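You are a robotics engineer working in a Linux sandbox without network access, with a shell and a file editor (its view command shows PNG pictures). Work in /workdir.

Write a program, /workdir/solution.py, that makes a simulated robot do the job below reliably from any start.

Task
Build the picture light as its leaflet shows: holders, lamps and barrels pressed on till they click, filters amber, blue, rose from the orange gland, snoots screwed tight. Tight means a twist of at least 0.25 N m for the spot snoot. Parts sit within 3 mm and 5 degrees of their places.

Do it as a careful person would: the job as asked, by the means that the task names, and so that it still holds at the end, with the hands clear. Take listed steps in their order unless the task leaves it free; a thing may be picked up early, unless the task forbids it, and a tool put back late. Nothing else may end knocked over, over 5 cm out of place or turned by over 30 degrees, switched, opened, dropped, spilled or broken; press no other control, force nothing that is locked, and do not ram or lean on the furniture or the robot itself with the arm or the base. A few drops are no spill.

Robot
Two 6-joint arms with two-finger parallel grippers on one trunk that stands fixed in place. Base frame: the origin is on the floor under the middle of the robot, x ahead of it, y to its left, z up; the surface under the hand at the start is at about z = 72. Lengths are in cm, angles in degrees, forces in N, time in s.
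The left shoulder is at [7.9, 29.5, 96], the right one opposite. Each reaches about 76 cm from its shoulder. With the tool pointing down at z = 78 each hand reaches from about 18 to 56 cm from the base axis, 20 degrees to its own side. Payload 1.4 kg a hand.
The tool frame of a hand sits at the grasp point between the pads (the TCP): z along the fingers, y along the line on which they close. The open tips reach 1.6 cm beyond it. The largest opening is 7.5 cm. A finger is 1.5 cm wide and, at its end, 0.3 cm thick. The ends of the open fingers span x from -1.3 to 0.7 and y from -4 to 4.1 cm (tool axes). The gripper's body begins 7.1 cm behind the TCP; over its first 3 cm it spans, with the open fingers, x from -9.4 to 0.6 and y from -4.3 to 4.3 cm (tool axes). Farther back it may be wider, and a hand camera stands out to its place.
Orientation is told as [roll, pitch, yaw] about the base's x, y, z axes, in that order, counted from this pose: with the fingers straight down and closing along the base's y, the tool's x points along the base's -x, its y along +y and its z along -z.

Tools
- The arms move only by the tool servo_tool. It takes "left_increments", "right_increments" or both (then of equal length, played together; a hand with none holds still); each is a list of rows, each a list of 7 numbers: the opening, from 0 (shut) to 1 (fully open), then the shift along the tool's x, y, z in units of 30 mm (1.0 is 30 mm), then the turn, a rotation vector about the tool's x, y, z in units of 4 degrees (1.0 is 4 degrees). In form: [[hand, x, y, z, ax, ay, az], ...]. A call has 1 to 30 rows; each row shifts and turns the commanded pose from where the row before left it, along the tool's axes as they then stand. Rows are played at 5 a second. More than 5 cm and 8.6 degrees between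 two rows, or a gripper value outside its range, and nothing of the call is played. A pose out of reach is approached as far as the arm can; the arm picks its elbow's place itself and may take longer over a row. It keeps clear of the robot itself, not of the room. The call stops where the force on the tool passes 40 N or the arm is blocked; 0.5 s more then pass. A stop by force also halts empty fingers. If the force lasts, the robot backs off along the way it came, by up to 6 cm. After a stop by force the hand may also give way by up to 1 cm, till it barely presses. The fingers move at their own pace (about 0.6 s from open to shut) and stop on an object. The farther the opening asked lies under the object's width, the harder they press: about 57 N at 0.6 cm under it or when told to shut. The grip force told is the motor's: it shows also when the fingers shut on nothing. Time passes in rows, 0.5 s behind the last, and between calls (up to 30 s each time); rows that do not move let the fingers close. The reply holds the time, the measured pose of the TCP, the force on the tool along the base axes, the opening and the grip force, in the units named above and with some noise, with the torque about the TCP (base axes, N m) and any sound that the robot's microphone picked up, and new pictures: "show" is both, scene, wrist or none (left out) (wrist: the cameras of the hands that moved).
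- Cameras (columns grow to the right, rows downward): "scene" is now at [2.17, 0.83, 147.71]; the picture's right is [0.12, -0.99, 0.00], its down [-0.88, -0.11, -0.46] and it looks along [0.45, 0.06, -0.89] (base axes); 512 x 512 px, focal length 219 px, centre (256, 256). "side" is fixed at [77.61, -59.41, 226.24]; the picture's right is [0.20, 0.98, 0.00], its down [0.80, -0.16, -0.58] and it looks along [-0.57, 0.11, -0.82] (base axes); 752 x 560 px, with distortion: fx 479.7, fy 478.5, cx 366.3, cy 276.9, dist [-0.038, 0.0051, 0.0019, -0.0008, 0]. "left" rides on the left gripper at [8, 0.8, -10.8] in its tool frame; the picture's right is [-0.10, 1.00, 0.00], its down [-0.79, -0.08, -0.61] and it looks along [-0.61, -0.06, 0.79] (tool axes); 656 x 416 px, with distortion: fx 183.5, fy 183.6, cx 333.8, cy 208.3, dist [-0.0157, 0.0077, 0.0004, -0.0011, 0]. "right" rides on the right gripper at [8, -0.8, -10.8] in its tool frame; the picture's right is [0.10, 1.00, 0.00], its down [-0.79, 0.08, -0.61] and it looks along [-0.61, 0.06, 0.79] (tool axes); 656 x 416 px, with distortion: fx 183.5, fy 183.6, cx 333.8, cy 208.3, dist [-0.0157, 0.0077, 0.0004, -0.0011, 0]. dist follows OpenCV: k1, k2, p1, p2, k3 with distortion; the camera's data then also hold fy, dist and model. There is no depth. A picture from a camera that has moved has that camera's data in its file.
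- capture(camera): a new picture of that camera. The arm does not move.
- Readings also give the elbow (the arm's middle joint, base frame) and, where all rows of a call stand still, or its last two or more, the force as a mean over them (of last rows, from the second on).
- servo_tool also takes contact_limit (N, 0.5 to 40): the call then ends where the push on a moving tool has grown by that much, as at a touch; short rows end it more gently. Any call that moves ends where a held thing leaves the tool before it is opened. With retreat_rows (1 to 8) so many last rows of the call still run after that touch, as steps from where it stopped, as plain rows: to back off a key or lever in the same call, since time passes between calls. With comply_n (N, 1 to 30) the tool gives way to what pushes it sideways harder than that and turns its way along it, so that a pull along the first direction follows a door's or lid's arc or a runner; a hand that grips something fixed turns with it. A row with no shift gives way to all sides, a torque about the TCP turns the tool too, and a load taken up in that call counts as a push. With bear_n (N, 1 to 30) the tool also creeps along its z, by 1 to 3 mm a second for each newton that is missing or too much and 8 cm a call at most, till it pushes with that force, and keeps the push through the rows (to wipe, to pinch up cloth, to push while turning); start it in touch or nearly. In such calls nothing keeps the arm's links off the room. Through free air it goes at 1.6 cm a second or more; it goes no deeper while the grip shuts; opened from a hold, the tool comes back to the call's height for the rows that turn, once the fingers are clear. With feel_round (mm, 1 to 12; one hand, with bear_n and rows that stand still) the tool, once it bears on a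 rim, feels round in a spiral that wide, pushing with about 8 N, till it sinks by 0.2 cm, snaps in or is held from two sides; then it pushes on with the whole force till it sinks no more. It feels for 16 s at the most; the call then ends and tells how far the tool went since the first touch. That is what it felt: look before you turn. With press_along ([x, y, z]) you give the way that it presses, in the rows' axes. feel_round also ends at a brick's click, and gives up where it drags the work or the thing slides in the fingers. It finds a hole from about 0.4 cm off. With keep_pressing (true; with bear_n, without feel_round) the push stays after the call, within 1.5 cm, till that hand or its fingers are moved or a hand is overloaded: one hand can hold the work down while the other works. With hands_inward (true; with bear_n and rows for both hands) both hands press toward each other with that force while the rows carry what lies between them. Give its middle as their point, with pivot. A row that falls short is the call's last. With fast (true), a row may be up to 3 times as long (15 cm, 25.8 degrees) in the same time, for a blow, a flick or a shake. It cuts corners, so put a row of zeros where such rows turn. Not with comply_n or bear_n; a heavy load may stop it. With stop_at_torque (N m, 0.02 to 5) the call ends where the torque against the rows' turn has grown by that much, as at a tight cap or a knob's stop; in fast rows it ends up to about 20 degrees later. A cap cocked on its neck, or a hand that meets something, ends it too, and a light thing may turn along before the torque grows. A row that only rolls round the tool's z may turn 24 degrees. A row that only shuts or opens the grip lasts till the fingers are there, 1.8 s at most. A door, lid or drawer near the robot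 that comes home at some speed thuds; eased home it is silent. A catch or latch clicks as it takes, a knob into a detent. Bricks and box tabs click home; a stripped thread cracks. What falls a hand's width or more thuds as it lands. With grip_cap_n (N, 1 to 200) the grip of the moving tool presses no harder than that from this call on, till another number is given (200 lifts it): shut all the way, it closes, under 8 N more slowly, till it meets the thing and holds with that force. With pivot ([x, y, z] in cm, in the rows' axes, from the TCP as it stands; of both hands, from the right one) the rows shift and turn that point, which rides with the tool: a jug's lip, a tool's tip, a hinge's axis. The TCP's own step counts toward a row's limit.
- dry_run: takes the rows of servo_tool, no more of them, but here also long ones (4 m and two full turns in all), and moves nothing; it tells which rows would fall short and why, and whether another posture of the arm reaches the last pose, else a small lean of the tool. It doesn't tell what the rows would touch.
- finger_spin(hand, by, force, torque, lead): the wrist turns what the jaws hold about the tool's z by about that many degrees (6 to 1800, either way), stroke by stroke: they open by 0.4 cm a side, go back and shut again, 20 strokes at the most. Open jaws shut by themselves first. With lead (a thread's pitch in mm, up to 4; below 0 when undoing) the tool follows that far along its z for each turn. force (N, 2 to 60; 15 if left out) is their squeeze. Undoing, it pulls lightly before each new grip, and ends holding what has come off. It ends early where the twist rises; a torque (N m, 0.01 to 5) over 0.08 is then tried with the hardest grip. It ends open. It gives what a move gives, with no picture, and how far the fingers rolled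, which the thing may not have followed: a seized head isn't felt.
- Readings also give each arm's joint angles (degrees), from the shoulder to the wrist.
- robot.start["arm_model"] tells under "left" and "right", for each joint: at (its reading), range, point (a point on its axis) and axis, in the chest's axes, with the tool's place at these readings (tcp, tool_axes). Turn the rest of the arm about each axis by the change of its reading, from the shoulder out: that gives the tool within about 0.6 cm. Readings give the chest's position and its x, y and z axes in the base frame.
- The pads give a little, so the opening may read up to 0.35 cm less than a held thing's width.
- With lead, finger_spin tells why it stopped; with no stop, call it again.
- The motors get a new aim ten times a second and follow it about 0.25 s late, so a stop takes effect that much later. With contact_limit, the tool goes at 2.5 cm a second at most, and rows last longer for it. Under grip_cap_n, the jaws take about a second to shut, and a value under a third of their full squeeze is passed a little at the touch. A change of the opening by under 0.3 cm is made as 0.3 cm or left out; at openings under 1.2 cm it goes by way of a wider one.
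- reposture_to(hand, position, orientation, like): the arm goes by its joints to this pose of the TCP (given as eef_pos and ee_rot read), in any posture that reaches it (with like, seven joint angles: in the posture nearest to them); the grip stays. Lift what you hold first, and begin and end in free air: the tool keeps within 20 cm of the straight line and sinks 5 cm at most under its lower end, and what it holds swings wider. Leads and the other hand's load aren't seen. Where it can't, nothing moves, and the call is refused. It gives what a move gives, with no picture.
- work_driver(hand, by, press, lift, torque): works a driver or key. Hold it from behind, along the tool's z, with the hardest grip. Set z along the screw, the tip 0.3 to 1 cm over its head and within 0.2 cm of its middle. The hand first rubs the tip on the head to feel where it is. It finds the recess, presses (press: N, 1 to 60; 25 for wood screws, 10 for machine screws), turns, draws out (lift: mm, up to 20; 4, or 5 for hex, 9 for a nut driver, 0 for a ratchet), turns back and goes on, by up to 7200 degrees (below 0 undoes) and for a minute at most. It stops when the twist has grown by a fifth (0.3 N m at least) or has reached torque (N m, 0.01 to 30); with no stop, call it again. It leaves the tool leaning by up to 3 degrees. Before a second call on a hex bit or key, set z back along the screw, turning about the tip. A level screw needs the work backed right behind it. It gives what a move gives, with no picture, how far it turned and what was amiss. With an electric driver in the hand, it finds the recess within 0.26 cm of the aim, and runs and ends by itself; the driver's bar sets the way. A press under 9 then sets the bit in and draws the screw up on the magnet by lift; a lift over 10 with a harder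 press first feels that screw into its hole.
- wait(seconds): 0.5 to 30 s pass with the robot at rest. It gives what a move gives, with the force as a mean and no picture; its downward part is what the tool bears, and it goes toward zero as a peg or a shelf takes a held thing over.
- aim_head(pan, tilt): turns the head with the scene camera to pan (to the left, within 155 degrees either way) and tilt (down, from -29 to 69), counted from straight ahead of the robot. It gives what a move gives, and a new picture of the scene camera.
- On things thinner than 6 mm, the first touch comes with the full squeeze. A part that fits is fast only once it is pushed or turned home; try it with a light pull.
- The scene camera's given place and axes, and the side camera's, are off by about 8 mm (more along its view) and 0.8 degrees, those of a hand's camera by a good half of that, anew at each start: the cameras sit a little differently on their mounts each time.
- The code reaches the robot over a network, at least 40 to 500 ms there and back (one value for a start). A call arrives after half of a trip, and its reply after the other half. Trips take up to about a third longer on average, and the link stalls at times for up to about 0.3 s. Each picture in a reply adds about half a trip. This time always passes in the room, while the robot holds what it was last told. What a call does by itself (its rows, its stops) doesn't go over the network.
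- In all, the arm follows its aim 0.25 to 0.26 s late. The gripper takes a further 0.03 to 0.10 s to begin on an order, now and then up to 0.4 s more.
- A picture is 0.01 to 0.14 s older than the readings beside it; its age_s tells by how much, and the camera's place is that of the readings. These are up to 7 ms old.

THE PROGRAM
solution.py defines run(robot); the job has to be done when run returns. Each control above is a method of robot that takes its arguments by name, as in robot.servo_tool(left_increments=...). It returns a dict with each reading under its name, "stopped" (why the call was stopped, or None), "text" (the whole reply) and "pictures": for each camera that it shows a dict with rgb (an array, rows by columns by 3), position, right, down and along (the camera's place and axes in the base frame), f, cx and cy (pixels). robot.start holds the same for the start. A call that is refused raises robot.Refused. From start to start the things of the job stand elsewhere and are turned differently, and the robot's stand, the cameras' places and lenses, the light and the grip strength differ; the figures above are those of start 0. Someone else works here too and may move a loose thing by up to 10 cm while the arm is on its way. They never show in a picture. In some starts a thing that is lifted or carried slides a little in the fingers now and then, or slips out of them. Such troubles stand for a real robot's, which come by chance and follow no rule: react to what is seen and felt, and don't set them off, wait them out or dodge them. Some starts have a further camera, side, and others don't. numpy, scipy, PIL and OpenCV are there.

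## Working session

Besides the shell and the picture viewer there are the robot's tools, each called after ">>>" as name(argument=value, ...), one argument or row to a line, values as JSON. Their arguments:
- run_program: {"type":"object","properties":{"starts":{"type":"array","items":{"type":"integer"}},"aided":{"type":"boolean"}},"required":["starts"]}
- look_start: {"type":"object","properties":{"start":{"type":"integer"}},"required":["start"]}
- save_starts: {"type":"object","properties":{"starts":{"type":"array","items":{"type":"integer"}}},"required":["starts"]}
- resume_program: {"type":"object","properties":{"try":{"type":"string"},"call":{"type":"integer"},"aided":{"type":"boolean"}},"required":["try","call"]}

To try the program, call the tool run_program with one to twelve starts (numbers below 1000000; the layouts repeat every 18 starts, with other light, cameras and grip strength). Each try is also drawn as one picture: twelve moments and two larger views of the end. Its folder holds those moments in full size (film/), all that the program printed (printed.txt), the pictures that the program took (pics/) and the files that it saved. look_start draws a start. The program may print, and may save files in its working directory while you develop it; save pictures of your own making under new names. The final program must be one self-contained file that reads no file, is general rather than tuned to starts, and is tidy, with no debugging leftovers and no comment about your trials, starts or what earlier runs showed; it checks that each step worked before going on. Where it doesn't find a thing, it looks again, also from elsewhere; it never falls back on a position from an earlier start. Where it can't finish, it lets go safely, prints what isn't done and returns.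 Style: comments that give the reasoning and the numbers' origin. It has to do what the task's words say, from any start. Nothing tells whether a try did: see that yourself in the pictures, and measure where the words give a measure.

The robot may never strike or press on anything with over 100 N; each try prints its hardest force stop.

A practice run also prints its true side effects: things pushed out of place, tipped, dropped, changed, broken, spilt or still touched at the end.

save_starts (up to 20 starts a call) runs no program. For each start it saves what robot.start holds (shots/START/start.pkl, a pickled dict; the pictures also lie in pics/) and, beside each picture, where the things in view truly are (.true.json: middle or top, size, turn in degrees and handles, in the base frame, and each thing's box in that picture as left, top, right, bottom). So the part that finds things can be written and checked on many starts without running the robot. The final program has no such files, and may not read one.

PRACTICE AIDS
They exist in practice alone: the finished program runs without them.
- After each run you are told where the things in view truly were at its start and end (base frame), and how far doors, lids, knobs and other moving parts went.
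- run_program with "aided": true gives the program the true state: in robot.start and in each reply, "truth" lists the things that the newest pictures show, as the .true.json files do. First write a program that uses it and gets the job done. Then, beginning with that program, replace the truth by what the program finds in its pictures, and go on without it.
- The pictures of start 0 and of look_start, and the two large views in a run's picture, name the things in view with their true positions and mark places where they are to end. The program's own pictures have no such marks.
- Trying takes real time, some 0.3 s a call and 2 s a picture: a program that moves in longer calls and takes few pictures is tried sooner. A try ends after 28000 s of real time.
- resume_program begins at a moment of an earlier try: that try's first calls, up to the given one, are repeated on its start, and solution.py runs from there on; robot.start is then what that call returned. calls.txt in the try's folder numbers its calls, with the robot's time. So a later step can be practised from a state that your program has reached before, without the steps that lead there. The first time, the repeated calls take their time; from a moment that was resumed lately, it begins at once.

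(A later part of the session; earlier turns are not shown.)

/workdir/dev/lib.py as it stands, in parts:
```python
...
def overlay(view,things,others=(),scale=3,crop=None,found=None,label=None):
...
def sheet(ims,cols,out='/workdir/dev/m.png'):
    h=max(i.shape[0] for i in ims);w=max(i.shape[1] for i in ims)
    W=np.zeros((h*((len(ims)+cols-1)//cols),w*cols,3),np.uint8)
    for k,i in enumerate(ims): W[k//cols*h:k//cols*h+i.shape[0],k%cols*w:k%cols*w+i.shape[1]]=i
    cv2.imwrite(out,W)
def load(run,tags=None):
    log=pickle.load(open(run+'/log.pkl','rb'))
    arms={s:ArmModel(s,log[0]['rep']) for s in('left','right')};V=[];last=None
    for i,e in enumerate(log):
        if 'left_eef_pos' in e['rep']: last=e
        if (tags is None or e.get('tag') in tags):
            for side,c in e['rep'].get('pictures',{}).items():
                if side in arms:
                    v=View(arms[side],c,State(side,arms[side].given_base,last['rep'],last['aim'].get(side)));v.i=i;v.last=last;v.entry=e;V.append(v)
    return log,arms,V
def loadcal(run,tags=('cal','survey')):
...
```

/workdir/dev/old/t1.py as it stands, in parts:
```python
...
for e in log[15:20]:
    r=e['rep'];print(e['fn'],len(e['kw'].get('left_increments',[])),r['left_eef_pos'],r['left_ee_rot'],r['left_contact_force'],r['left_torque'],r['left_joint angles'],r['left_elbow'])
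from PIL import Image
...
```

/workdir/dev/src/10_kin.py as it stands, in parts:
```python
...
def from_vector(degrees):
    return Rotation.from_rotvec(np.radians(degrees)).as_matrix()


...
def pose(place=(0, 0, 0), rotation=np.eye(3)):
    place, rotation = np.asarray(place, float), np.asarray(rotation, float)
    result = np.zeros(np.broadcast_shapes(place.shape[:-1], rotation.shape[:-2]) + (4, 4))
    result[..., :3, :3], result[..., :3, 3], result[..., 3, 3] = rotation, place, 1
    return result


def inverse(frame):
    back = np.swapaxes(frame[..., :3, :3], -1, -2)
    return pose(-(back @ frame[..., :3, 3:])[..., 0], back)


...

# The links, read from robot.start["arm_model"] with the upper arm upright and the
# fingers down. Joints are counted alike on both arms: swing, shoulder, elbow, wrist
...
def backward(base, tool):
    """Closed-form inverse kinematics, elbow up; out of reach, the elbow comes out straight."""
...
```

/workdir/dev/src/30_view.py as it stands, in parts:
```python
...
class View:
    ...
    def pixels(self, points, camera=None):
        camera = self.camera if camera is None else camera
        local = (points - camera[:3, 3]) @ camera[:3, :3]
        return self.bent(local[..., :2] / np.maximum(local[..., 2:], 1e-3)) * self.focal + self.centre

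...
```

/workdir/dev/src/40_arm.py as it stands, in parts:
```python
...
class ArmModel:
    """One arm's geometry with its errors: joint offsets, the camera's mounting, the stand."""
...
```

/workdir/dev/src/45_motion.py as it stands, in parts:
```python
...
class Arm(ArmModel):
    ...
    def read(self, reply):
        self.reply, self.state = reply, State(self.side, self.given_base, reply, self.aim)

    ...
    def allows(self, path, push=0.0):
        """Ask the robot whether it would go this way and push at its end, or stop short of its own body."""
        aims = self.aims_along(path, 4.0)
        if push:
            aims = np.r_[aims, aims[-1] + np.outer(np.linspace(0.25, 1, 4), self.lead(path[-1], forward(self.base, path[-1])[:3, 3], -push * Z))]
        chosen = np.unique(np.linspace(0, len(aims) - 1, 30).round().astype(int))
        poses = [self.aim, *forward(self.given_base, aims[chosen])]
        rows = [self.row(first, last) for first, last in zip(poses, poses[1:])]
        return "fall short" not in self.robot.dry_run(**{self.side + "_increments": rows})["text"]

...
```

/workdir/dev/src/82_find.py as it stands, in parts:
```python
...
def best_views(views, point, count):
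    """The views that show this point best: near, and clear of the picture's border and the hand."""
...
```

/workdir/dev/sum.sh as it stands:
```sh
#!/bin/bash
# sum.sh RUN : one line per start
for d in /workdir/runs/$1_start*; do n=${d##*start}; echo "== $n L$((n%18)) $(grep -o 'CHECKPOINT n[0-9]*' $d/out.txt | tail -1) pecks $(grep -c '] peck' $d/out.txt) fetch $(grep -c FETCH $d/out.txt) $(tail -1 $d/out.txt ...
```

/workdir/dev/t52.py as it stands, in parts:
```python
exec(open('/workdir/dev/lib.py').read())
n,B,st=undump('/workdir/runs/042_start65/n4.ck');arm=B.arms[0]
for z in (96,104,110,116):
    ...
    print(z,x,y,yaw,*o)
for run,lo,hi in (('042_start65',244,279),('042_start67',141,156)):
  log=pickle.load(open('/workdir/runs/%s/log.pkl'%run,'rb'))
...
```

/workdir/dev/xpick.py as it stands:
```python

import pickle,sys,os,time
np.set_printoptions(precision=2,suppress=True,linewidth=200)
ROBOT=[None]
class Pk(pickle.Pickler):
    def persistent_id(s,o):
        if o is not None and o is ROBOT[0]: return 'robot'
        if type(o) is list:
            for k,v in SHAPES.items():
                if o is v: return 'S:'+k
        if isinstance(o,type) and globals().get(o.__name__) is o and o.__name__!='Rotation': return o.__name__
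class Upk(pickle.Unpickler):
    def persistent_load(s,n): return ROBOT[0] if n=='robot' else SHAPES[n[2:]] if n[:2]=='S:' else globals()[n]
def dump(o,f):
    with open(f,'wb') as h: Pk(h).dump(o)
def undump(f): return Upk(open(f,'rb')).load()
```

View /workdir/start0/pics/000_side.png

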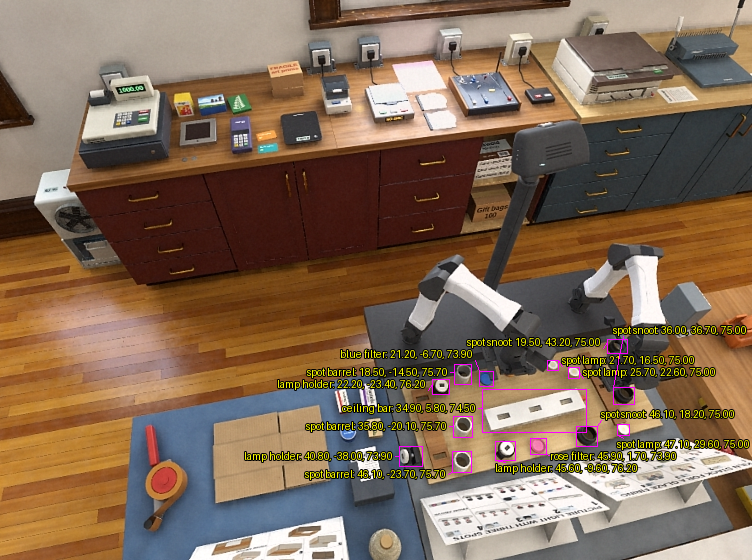

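```bash
cd /workdir; dev/sum.sh 040 130 9; grep -n "TRIAL" runs/042_start58/out.txt | cut -c1-170 | head -30
```

```text
== 45 L9 CHECKPOINT n2 pecks 3 fetch 10 [403 1116s] real 2620 cpu 546
[102 195s] RESULT holder t180 e0.2 dt-0 MISSING []
[153 311s] TROUBLE the holder is not where it was
[322 745s] TROUBLE stopped in row 5 (right hand): the arm was blocked; the commanded pose is now the measured one
[327 762s] TROUBLE the bar is not where it was
[337 780s] TROUBLE the bar was not found again
[338 817s]   | servo_tool heard: pop
[347 831s] TROUBLE the bar was not found again
[357 883s] TROUBLE the bar was not found again
[366 929s] TROUBLE the bar was not found again
== 46 L10 CHECKPOINT n1 pecks 4 fetch 5 [383 833s] real 2175 cpu 471
[175 319s] RESULT snoot t0 e0.4 dt0 | barrel t20 e0.4 dt-2 | holder t68 e0.2 dt-0 | holder t68 e0.3 dt-0 MISSING ['lamp']
[243 475s] TROUBLE stopped in row 5 (right hand): the arm was blocked; the commanded pose is now the measured one
[259 516s] TROUBLE stopped in row 5 (right hand): the arm was blocked; the commanded pose is now the measured one
[295 600s] TROUBLE stopped in row 5 (right hand): the arm was blocked; the commanded pose is now the measured one
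[301 616s] TROUBLE something lies under the holder
[309 629s] TROUBLE stopped in row 8 (right hand): the force on the tool changed by as much as was asked; the commanded pose now li
[315 640s] TROUBLE something lies under the holder
[321 652s] TROUBLE something lies under the holder
[343 693s] TROUBLE the bar is not where it was
== 47 L11 CHECKPOINT n2 pecks 4 fetch 10 [605 1294s] real 2968 cpu 822
[91 141s] RESULT holder t68 e0.4 dt-0 MISSING []
[185 342s] TROUBLE stopped in row 5 (right hand): the arm was blocked; the commanded pose is now the measured one
[205 399s] TROUBLE stopped in row 6 (right hand): the held thing left the tool; the commanded pose is now the measured one
[262 546s] TROUBLE stopped in row 5 (left hand): the held thing left the tool; the commanded pose is now the measured one
[339 708s] TROUBLE no holder was found
[384 785s] TROUBLE no holder was found
[430 858s] TROUBLE no holder was found
[503 1018s] TROUBLE the bar is not where it was
[518 1068s] TROUBLE the holder does not show in the fingers
== 48 L12 CHECKPOINT n13 pecks 92 fetch 17 [1189 2428s] real 5238 cpu 503
[164 348s] RESULT snoot t20 e0.3 dt0 | holder t180 e0.3 dt-0 MISSING []
[220 461s] TROUBLE stopped in row 5 (right hand): the arm was blocked; the commanded pose is now the measured one
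[258 563s] TROUBLE no clear way leads there
[465 1006s] TROUBLE stopped in row 5 (left hand): the arm was blocked; the commanded pose is now the measured one
[603 1262s] TROUBLE a straight way leaves the arm's reach
[681 1399s] TROUBLE the blue filter does not lie in its barrel
[876 1747s] TROUBLE the snoot does not find its socket
[1188 2424s] TROUBLE the snoot does not find its socket
  File "solution.py", line 2433, in run
== 49 L13 CHECKPOINT n4 pecks 52 fetch 6 [499 928s] real 1913 cpu 207
[91 144s] RESULT holder t68 e0.3 dt-0 MISSING []
[367 703s] TROUBLE the lamp does not find its socket
[498 924s] TROUBLE the lamp does not find its socket
[499 928s] TROUBLE the lamp can be neither mounted nor put down
[499 928s] TROUBLE the lamp can be neither mounted nor put down
[499 928s] TROUBLE the lamp can be neither mounted nor put down
[499 928s] TROUBLE the lamp can be neither mounted nor put down
[499 928s] TROUBLE the lamp can be neither mounted nor put down
[499 928s] TROUBLE the lamp can be neither mounted nor put down
== 50 L14 CHECKPOINT n3 pecks 30 fetch 5 [465 966s] real 2569 cpu 377
[111 206s] RESULT snoot t24 e0.3 dt-3 | holder t69 e0.3 dt-1 | lamp t68 e0.2 dt-0 MISSING []
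[141 268s] TROUBLE stopped in row 5 (right hand): the arm was blocked; the commanded pose is now the measured one
[183 356s] TROUBLE stopped in row 5 (right hand): the arm was blocked; the commanded pose is now the measured one
[219 436s] TROUBLE stopped in row 5 (right hand): the arm was blocked; the commanded pose is now the measured one
[224 460s] TROUBLE the bar is not where it was
[234 474s] TROUBLE the bar was not found again
[244 516s] TROUBLE the bar was not found again
[246 555s]   | servo_tool heard: pop
[316 710s] TROUBLE a straight way leaves the arm's reach
== 51 L15 CHECKPOINT n2 pecks 7 fetch 6 [601 1223s] real 2832 cpu 793
[91 146s] RESULT holder t95 e0.4 dt-3 MISSING []
[153 292s] TROUBLE no clear way leads there
[217 443s] TROUBLE stopped in row 4 (right hand): the arm was blocked; the commanded pose is now the measured one
[239 494s] TROUBLE stopped in row 4 (right hand): the arm was blocked; the commanded pose is now the measured one
[260 534s] TROUBLE stopped in row 6 (left hand): the held thing left the tool; the commanded pose is now the measured one
[326 637s] TROUBLE no holder was found
[381 753s] TROUBLE no holder was found
[436 870s] TROUBLE no holder was found
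[491 989s] TROUBLE no holder was found
== 52 L16 CHECKPOINT n2 pecks 4 fetch 11 [340 935s] real 2247 cpu 586
[111 191s] RESULT holder t68 e0.4 dt-0 | snoot t24 e0.2 dt-1 MISSING []
[175 319s] TROUBLE stopped in row 5 (right hand): the arm was blocked; the commanded pose is now the measured one
[195 368s] TROUBLE no hand can get at the holder
[214 442s] TROUBLE no hand can get at the holder
[232 510s] TROUBLE no hand can get at the holder
[250 578s] TROUBLE no hand can get at the holder
[268 650s] TROUBLE no hand can get at the holder
[286 720s] TROUBLE no hand can get at the holder
[304 789s] TROUBLE no hand can get at the holder
== 53 L17  pecks 2 fetch 2 [322 698s] real 2148 cpu 473
[175 340s] RESULT barrel t24 e0.2 dt-2 | holder t92 e0.3 dt0 | holder t92 e0.2 dt0 MISSING ['lamp']
[202 409s] TROUBLE stopped in row 5 (right hand): the arm was blocked; the commanded pose is now the measured one
[218 433s] TROUBLE stopped in row 5 (right hand): the arm was blocked; the commanded pose is now the measured one
[226 462s] TROUBLE stopped in row 13 (right hand): the force on the tool changed by as much as was asked; the commanded pose now l
[234 473s] TROUBLE stopped in row 4 (right hand): the force on the tool changed by as much as was asked; the commanded pose now li
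[237 480s]   | servo_tool heard: pop
[242 484s] TROUBLE stopped in row 7 (right hand): the force on the tool changed by as much as was asked; the commanded pose now li
[247 491s] TROUBLE something lies under the holder
[272 544s] TROUBLE the bar is not where it was
105:[246 421s] TRIAL V0 aim 2.0 1.5 at 3.8 0.7 1.36(1.4 t6 b0) 1.20(1.2 t8 b1) 0.72(0.8 t0 b0) 0.58(0.6 t0 b1) lean 15
110:[252 434s] TRIAL V1 aim 2.0 0.0 at 3.4 -0.4 1.30(1.4 t6 b1) 0.79(0.8 t7 b1) 0.15(0.3 t1 b1) lean 15
116:[261 452s] TRIAL V2 aim 2.0 0.0 at -1.0 -1.0 0.51(0.5 t7 b0) 0.52(0.5 t7 b0) 0.17(0.3 t1 b1) lean 15
123:[270 472s] TRIAL V3 aim 2.0 -1.5 at 1.9 -2.3 0.94(0.8 t6 b5) 0.94(0.8 t6 b5) 0.89(0.8 t1 b2) 0.46(0.3 t1 b1) lean 15
129:[281 492s] TRIAL V0 aim 3.5 0.0 at 1.5 -0.6 1.00(0.8 t5 b5) 0.72(0.5 t7 b1) 0.32(0.2 t3 b3) lean 15
135:[289 512s] TRIAL V1 aim 3.5 -1.5 at 4.2 -0.7 1.44(1.5 t7 b1) 0.97(1.0 t8 b1) 0.81(0.9 t3 b1) 0.57(0.6 t3 b0) lean 15
140:[297 531s] TRIAL V2 aim 3.5 1.5 at 4.7 -0.3 1.54(1.6 t3 b1) 1.13(1.1 t5 b1) 0.70(0.7 t3 b0) 0.41(0.4 t3 b1) lean 14
145:[304 546s] TRIAL V3 aim 3.5 -1.5 at 5.2 -0.8 1.51(1.5 t4 b1) 1.51(1.5 t4 b1) 1.67(1.7 t3 b1) 1.10(1.0 t2 b2) lean 14
150:[313 564s] TRIAL V0 aim 0.5 1.5 at 1.7 -0.1 1.59(1.5 t4 b2) 1.29(1.1 t6 b2) 0.74(0.8 t3 b1) 0.34(0.2 t2 b3) lean 14
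156:[324 586s] TRIAL V1 aim 0.5 1.5 at -0.4 -0.5 0.50(0.2 t5 b5) 0.51(0.2 t5 b5) 0.37(0.3 t1 b1) lean 14
162:[331 602s] TRIAL V2 aim 0.5 0.0 at 0.0 0.5 1.01(0.7 t6 b4) 0.73(0.5 t7 b3) 0.39(0.2 t3 b3) lean 14
168:[338 617s] TRIAL V3 aim 0.5 0.0 at 0.2 -0.6 0.95(0.7 t5 b3) 0.95(0.7 t5 b3) 0.90(0.8 t2 b2) 0.47(0.2 t2 b2) lean 14
173:[347 637s] TRIAL V0 aim 2.0 0.0 at 4.6 0.5 1.68(1.5 t6 b1) 1.40(1.2 t8 b1) 0.66(0.6 t3 b1) 0.39(0.3 t2 b2) lean 13
179:[359 664s] TRIAL V1 aim 2.0 0.0 at -0.6 -0.5 0.53(0.2 t4 b4) 0.56(0.2 t4 b4) 0.41(0.3 t2 b2) 0.43(0.3 t2 b2) lean 13
184:[366 682s] TRIAL V2 aim 2.0 -1.5 at 2.3 -1.3 0.97(0.7 t5 b4) 0.82(0.6 t8 b1) 0.88(0.8 t1 b2) 0.41(0.3 t1 b1) lean 13
190:[377 704s] TRIAL V3 aim 2.0 -1.5 at 0.1 -1.4 0.55(0.3 t5 b5) 0.55(0.3 t5 b5) 0.43(0.3 t1 b1) 0.47(0.3 t1 b1) lean 13
196:[389 728s] TRIAL V0 aim 3.5 -1.5 at 0.1 -1.1 0.54(0.3 t5 b5) 0.55(0.3 t5 b5) 0.40(0.2 t1 b1) 0.46(0.3 t1 b1) lean 13
202:[400 750s] TRIAL V1 aim 3.5 1.5 at 0.4 -1.2 0.44(0.2 t5 b5) 0.45(0.2 t5 b5) 0.31(0.3 t1 b1) lean 13
207:[407 766s] TRIAL V2 aim 3.5 0.0 at 3.5 -1.0 0.95(0.7 t6 b5) 0.71(0.6 t8 b2) 0.26(0.2 t2 b2) lean 13
213:[417 783s] TRIAL V3 aim 3.5 1.5 at -0.1 -1.6 0.31(0.2 t4 b4) 0.31(0.2 t4 b4) 0.15(0.2 t2 b2) lean 13
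219:[424 797s] TRIAL V0 aim 0.5 0.0 at -0.5 0.2 0.17(0.2 t5 b5) 0.22(0.2 t5 b5) 0.03(0.2 t2 b2) lean 13
225:[435 819s] TRIAL V1 aim 0.5 1.5 at -0.8 -2.3 0.23(0.2 t5 b5) 0.26(0.2 t5 b5) 0.09(0.3 t2 b2) lean 13
231:[442 835s] TRIAL V2 aim 0.5 0.0 at -0.8 -1.5 0.18(0.2 t5 b5) 0.21(0.2 t5 b5) 0.01(0.2 t2 b2) lean 12
237:[449 848s] TRIAL V3 aim 0.5 -1.5 at -2.0 -1.2 0.10(0.2 t5 b5) 0.10(0.2 t5 b5) -0.09(0.3 t2 b2) lean 12
243:[460 871s] TRIAL V0 aim 2.0 0.0 at -0.3 -0.3 0.51(0.2 t6 b6) 0.53(0.2 t6 b6) 0.16(0.3 t6 b6) lean 23
250:[471 895s] TRIAL V1 aim 2.0 1.5 at 10.2 4.3 -0.02(0.2 t2 b2) 0.03(0.2 t2 b2) 0.00(0.2 t9 b9) lean -1
```

```bash
cd /workdir; python3 - <<'E'
import pickle,numpy as np
np.set_printoptions(precision=1,suppress=True,linewidth=200)
exec(open('dev/lib.py').read())
for run,lo,hi in (('042_start65',264,272),('042_start67',140,148)):
    log=pickle.load(open('runs/'+run+'/log.pkl','rb'))
    last=None
    for i,e in enumerate(log):
        if lo<=i<=hi:
            if e['fn']=='dry_run':
                side=list(e['kw'])[0].split('_')[0]
                aim=e['aim'][side].copy()
                for r in e['kw'][side+'_increments']:
                    aim=aim@pose(np.array(r[1:4])*3,from_vector(np.array(r[4:])*4))
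                a=ArmModel(side,log[0]['rep'])
                print(i,side,aim[:3,3],backward(a.given_base,aim),e['rep']['text'][:260].replace('\n',' | '))
            else: print(i,e['fn'],e['rep'].get('left_joint angles'))
    print([ (j['range']) for j in [dict(range=r) for r in log[0]['rep']['arm_model']['left']['range']]])
    st=[e for e in log if 'state' in e][-1]['state'];print(st['errors']['left'][:6])
E
```

```text
264 servo_tool [-2.5, 27.8, 0.0, 129.9, 23.8, 93.5, -12.1]
265 servo_tool [-2.6, 27.8, 0.0, 129.9, 23.7, 93.5, -12.1]
266 servo_tool [-2.6, 18.8, 0.0, 129.7, 30.9, 93.5, -12.1]
267 capture None
268 left [36.09 -4.86 86.56] [-55.18  74.35  14.45  98.65   5.32 -48.  ] left hand would fall short: row 13, 14 (row 13: joint 4 at its end (1 is at the shoulder); short by 1.3 cm and 3.0 degrees; no clear posture reaches the last pose from here; it does with the tool turned by [8.0, -13.0, -2.0] degrees about the base axes)
269 left [36.09 -4.86 86.56] [-55.18  74.35  14.45  98.65   5.32 -48.  ] left hand would fall short: row 15, 16 (row 15: joint 4 at its end (1 is at the shoulder); short by 0.9 cm and 2.0 degrees; no clear posture reaches the last pose from here; it does with the tool turned by [8.0, -13.0, -2.0] degrees about the base axes)
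270 left [36.09 -4.86 86.56] [-55.18  74.35  14.45  98.65   5.32 -48.  ] left hand would fall short: row 15, 16 (row 15: joint 4 at its end (1 is at the shoulder); short by 2.9 cm and 6.0 degrees; no clear posture reaches the last pose from here; it does with the tool turned by [8.0, -13.0, -2.0] degrees about the base axes)
271 left [36.09 -4.86 86.56] [-55.18  74.35  14.45  98.65   5.32 -48.  ] left hand would fall short: row 17, 18 (row 17: joint 4 at its end (1 is at the shoulder); short by 1.1 cm and 2.0 degrees; no clear posture reaches the last pose from here; it does with the tool turned by [8.0, -13.0, -2.0] degrees about the base axes)
272 left [36.09 -4.86 86.56] [-55.18  74.35  14.45  98.65   5.32 -48.  ] left hand would fall short: row 18, 19, 20 (row 18: joint 4 at its end (1 is at the shoulder); short by 1.0 cm and 2.0 degrees; no clear posture reaches the last pose from here; it does with the tool turned by [8.0, -13.0, -2.0] degrees about the base axes)
[[-148.0, 173.0], [-88.0, 118.0], [0.0, 0.0], [2.0, 175.0], [-88.0, 88.0], [2.0, 178.0], [-118.0, 118.0]]
[ 1.05  0.04  0.03  3.52 -2.89  3.31]
140 servo_tool [22.3, 7.7, 0.0, 137.6, -60.9, 33.0, 10.0]
141 capture None
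142 right [ 24.67 -37.92 104.71] [-24.45 -23.29 107.64  73.65   1.87   0.33] every row is in reach
143 servo_tool [22.3, 7.7, 0.0, 137.7, -61.0, 32.8, 10.0]
144 left [ 34.32 -10.41  85.8 ] [ -47.25   75.32   14.31  100.99  -37.04 -105.78] left hand would fall short: row 19 (row 19: joint 4 at its end (1 is at the shoulder); short by 2.8 cm and 6.0 degrees; no clear posture reaches the last pose from here; it does with the tool turned by [8.0, -13.0, 0.0] degrees about the base axes)
145 left [ 34.58 -10.13  85.65] [ -47.25   75.32   14.31  100.99  -35.66 -105.78] left hand would fall short: row 19 (row 19: joint 4 at its end (1 is at the shoulder); short by 2.2 cm and 8.0 degrees; no clear posture reaches the last pose from here; it does with the tool turned by [7.0, -13.0, 0.0] degrees about the base axes)
146 left [ 34.32 -10.41  85.8 ] [ -47.25   75.32   14.31  100.99  -37.04 -105.78] left hand would fall short: row 22 (row 22: joint 4 at its end (1 is at the shoulder); short by 2.8 cm and 6.0 degrees; no clear posture reaches the last pose from here; it does with the tool turned by [8.0, -13.0, 0.0] degrees about the base axes)
147 left [ 34.32 -10.41  85.8 ] [ -47.25   75.32   14.31  100.99  -37.04 -105.78] left hand would fall short: row 21 (row 21: joint 4 at its end (1 is at the shoulder); short by 2.7 cm and 6.0 degrees; no clear posture reaches the last pose from here; it does with the tool turned by [8.0, -13.0, 0.0] degrees about the base axes)
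148 left [ 35.01 -10.6   85.57] [ -47.25   75.32   14.31   99.41  -35.66 -105.78] left hand would fall short: row 15, 16 (row 15: joint 4 at its end (1 is at the shoulder); short by 1.0 cm and 4.0 degrees; no clear posture reaches the last pose from here; it does with the tool turned by [7.0, -13.0, 0.0] degrees about the base axes)
[[-148.0, 173.0], [-88.0, 118.0], [0.0, 0.0], [2.0, 175.0], [-88.0, 88.0], [2.0, 178.0], [-118.0, 118.0]]
[-1.49  0.06 -0.1  -2.16  0.5  -2.23]
```

```bash
cd /workdir; grep -n "^\[2[4-8][0-9] " runs/042_start65/out.txt | cut -c1-200 | head -40; echo; grep -n "^\[1[2-6][0-9] " runs/042_start67/out.txt | cut -c1-200 | head -30
```

```text
97:[242 404s] peck 3 aim [ 0.4   0.   -0.53] reached [-0.5  -0.4  -4.26] chance 0.9 filter[44.0, -14.3, 85.2] y141 t7 barrel[44.2, -14.2, 82.1] y139 t0
98:[243 406s] straight [ 0.02 -0.15  0.  ] [-0.05 -0.07  0.27] [3.99 1.06 7.1 ]
99:[246 410s] TROUBLE a pose was out of reach
100:[256 425s] filter 0.82 [ 0.05 -0.23  0.06] 2.7
101:[256 425s] CHECKPOINT n4 call 256
102:[256 425s] FETCH snoot [29.3  32.31 75.09] tilt 0 slot 2 left cost 3.9 lean -5.0 width 5.58
103:[262 441s] seen 1 0.53 [-0.12  0.09 -0.02] [-0.   -0.01 -0.  ]
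104:[263 446s] reach [-0.35 -0.02 -0.21] step [-0.    3.26  0.   -2.69 -0.    0.  ] lag [ 0.27  0.95 -0.48 -0.32 -0.    0.41] lean [-0.01  0.    0.34]
105:[264 449s] reach [-0.03  0.07 -0.07] step [-0.    2.19  0.   -1.83 -0.    0.  ] lag [-0.11  0.94 -0.04 -0.38  0.03 -0.18] lean [-0.06 -0.86 -0.37]
106:[265 451s] width 5.6
107:[267 453s] held snoot [1.15 1.08] lean -4.3 moved [0.06 0.09 0.01]
130:[279 453s] real 797 cpu 135

28:[120 201s] CHECKPOINT n1 call 120
29:[120 201s] FETCH lamp [47.54 20.19 75.13] tilt 0 slot 2 left cost 7.6 lean 35.0 width 3.38
30:[126 213s] seen 1 0.46 [ 0.12 -0.06 -0.01] [-0.01  0.04  0.  ]
31:[127 217s] reach [-0.05  0.07 -0.19] step [ 0.    2.33  0.   -1.95 -0.   -0.  ] lag [-0.37  0.9   0.14 -0.81  0.49  0.44] lean [-0.14 -0.57  0.32]
32:[128 219s] width 3.38
33:[130 221s] held lamp [0.83 0.76] lean 35.8 moved [ 0.1   0.05 -0.09]
34:[135 230s] plug 0.12 95.8
35:[138 235s] plug 0.08 96.8
36:[141 240s] plug 0.18 88.4
37:[155 248s] TROUBLE no clear way leads there
38:[160 256s] plug 0.03 176.6
39:[163 261s] plug 0.01 19.6
40:[166 266s] plug 0.01 169.0
41:[166 266s] TROUBLE the lamp's plug does not show clearly
42:[166 266s] stop? 13.4 inf [27.26  4.71 73.85] 68
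```

```bash
cd /workdir; sed -n 108,130p runs/042_start65/out.txt | cut -c1-160; python3 - <<'E'
import pickle,numpy as np
np.set_printoptions(precision=1,suppress=True,linewidth=200)
exec(open('dev/lib.py').read())
for run,lo,hi in (('042_start65',240,247),):
    log=pickle.load(open('runs/'+run+'/log.pkl','rb'))
    for i,e in enumerate(log):
        if lo<=i<=hi:
            print(i,e['fn'],list(e['kw']),e['rep'].get('left_joint angles'),e['rep'].get('right_joint angles'),[l for l in e['rep']['text'].split('\n') if 'reach' in l])
            for side in ('left','right'):
                a=ArmModel(side,log[0]['rep'])
                if side+'_increments' in e['kw']: print('   aim after',side,backward(a.given_base,e['aim'][side]))
E
```

```text
Traceback (most recent call last):
  File "solution.py", line 2465, in run
    main(robot,B,state)
    ~~~~^^^^^^^^^^^^^^^
  File "solution.py", line 2562, in main
    M=Mounting(B,arm,slot,spin);search,height=M.approach();t0=NOW[0]
                                              ~~~~~~~~~~^^
  File "solution.py", line 1734, in approach
    go_above(self.bench, arm, self.entry @ inverse(arm.held.grip), 4 + LAMP_TOP * bool(proud), HARDEST if self.kind in CLICKING else 8)
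    ~~~~~~~~^^^^^^^^^^^^^^^^^^^^^^^^^^^^^^^^^^^^^^^^^^^^^^^^^^^^^^^^^^^^^^^^^^^^^^^^^^^^^^^^^^^^^^^^^^^^^^^^^^^^^^^^^^^^^^^^^^^^^^^^^^^
  File "solution.py", line 1475, in go_above
    bench.travel(arm, ready if abs(np.sum((ready - above)[1:4])) < 4 and joint_room(ready) > 0 else above)
    ~~~~~~~~~~~~^^^^^^^^^^^^^^^^^^^^^^^^^^^^^^^^^^^^^^^^^^^^^^^^^^^^^^^^^^^^^^^^^^^^^^^^^^^^^^^^^^^^^^^^^^
  File "solution.py", line 1086, in travel
    self.move(arm, joints)
    ~~~~~~~~~^^^^^^^^^^^^^
  File "solution.py", line 1082, in move
    arm.follow(route(arm, joints, self.obstacles(arm), carried), 4.0 if arm.held is None else 3.0, rest)
               ~~~~~^^^^^^^^^^^^^^^^^^^^^^^^^^^^^^^^^^^^^^^^^^^
  File "solution.py", line 888, in route
    raise Trouble("no clear way leads there")
<run_path>.Trouble: no clear way leads there
[279 453s] real 797 cpu 135
240 servo_tool ['right_increments'] [-24.7, -23.2, 0.0, 107.2, 71.1, 93.0, -3.1] [23.1, 25.9, 0.0, 95.5, 40.1, 89.8, 1.6] []
   aim after right [23.09 25.88 95.47 40.72  0.15 -1.6 ]
241 servo_tool ['right_increments'] [-24.7, -23.2, 0.0, 107.2, 71.1, 93.0, -3.1] [23.1, 25.9, 0.0, 95.5, 40.0, 89.8, 1.6] []
   aim after right [23.07 25.91 95.44 40.69  0.17 -1.59]
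242 servo_tool ['right_increments'] [-24.7, -23.2, 0.0, 107.2, 71.1, 93.0, -3.1] [23.1, 27.0, 0.0, 95.3, 40.1, 89.8, 1.6] []
   aim after right [23.08 28.82 95.43 40.05  0.16 -1.59]
243 servo_tool ['right_increments'] [-24.7, -23.2, 0.0, 107.2, 71.1, 93.0, -3.1] [23.3, 23.7, 0.0, 100.5, 34.7, 90.1, 1.7] []
   aim after right [ 23.69  24.21 102.94  34.93  -0.73  -1.71]
244 servo_tool ['right_increments', 'grip_cap_n'] [-24.7, -23.2, 0.0, 107.2, 71.1, 93.0, -3.1] [23.2, 23.6, 0.0, 100.5, 34.7, 90.0, 1.6] ["right hand out of reach, approached as far as the arm can: row 1 (row 1: the arm can't take that pose from this posture; short by 0.0 cm and 3.0 degrees)"]
   aim after right [ 23.69  24.21 102.94  34.93  -0.73  -1.71]
245 reposture_to ['hand', 'position', 'orientation'] [-24.7, -23.2, 0.0, 107.2, 71.1, 93.0, -3.1] [23.2, 23.6, 0.0, 100.5, 34.7, 90.0, 1.6] []
246 reposture_to ['hand', 'position', 'orientation'] [-24.7, -23.2, 0.0, 107.2, 71.1, 93.0, -3.1] [23.2, 23.6, 0.0, 100.5, 34.7, 90.0, 1.6] []
247 servo_tool ['right_increments', 'contact_limit'] [-24.7, -23.2, 0.0, 107.2, 71.1, 93.0, -3.1] [23.1, 20.8, 0.0, 90.6, 47.5, 90.1, 1.6] []
   aim after right [23.12 19.27 89.88 48.06 -0.04 -1.6 ]
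```

```bash
cd /workdir; cp -r dev/src dev/old/src_1228d; sed -n 60,90p dev/lib.py; cat > dev/t52.py <<'E'
exec(open('/workdir/dev/lib.py').read())
np.set_printoptions(precision=1,suppress=True,linewidth=200)
ims=[]
for run,name,lo in (('040_start46','spot lamp',80),('040_start53','spot lamp',20),('033_start41','spot barrel',60)):
    log,C,V=loadcal('/workdir/runs/'+run,('cal','survey','close'))
    T={}
    for e in log[:180]:
        for t in e['rep'].get('truth',[]):
            if t['name']==name and (t.get('tilt') or 0)>lo: T[tuple(np.round(t['centre']))]=t
    for t in T.values():
        c=np.array(t['centre']);print(run,t['centre'],t['tilt'],t['yaw'],(inverse(C.board.frame)@np.r_[c,1])[:3])
        for v in best_views(V,c,4):
            p=v.pixels(c);ims.append(overlay(v,[],scale=3,crop=(p[0]-40,p[1]-35,p[0]+40,p[1]+35),label='%s %d'%(run[-2:],v.i)))
sheet(ims,4)
E
OMP_NUM_THREADS=1 python3 dev/t52.py
```

```text
            v.built=v.things[2:2+S['nbuilt']];V.append(v)
    return V
def around(v,p,r=45): c=v.pixels(np.array([p]))[0];return (c[0]-r,c[1]-r,c[0]+r,c[1]+r)
NAMES={'lamp holder':'holder','spot lamp':'lamp','spot barrel':'barrel','spot snoot':'snoot','rose filter':'rose','blue filter':'blue','amber filter':'amber'}
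040_start46 [20.3, 32.7, 73.9] 97 -180.0 [-25.4 -16.9   0.7]
040_start53 [52.9, 26.8, 75.0] 180 148.0 [-16.3   9.8   1.8]
033_start41 [28.9, -45.3, 74.4] 90 -3.0 [ 45.4 -10.2   1.2]
```

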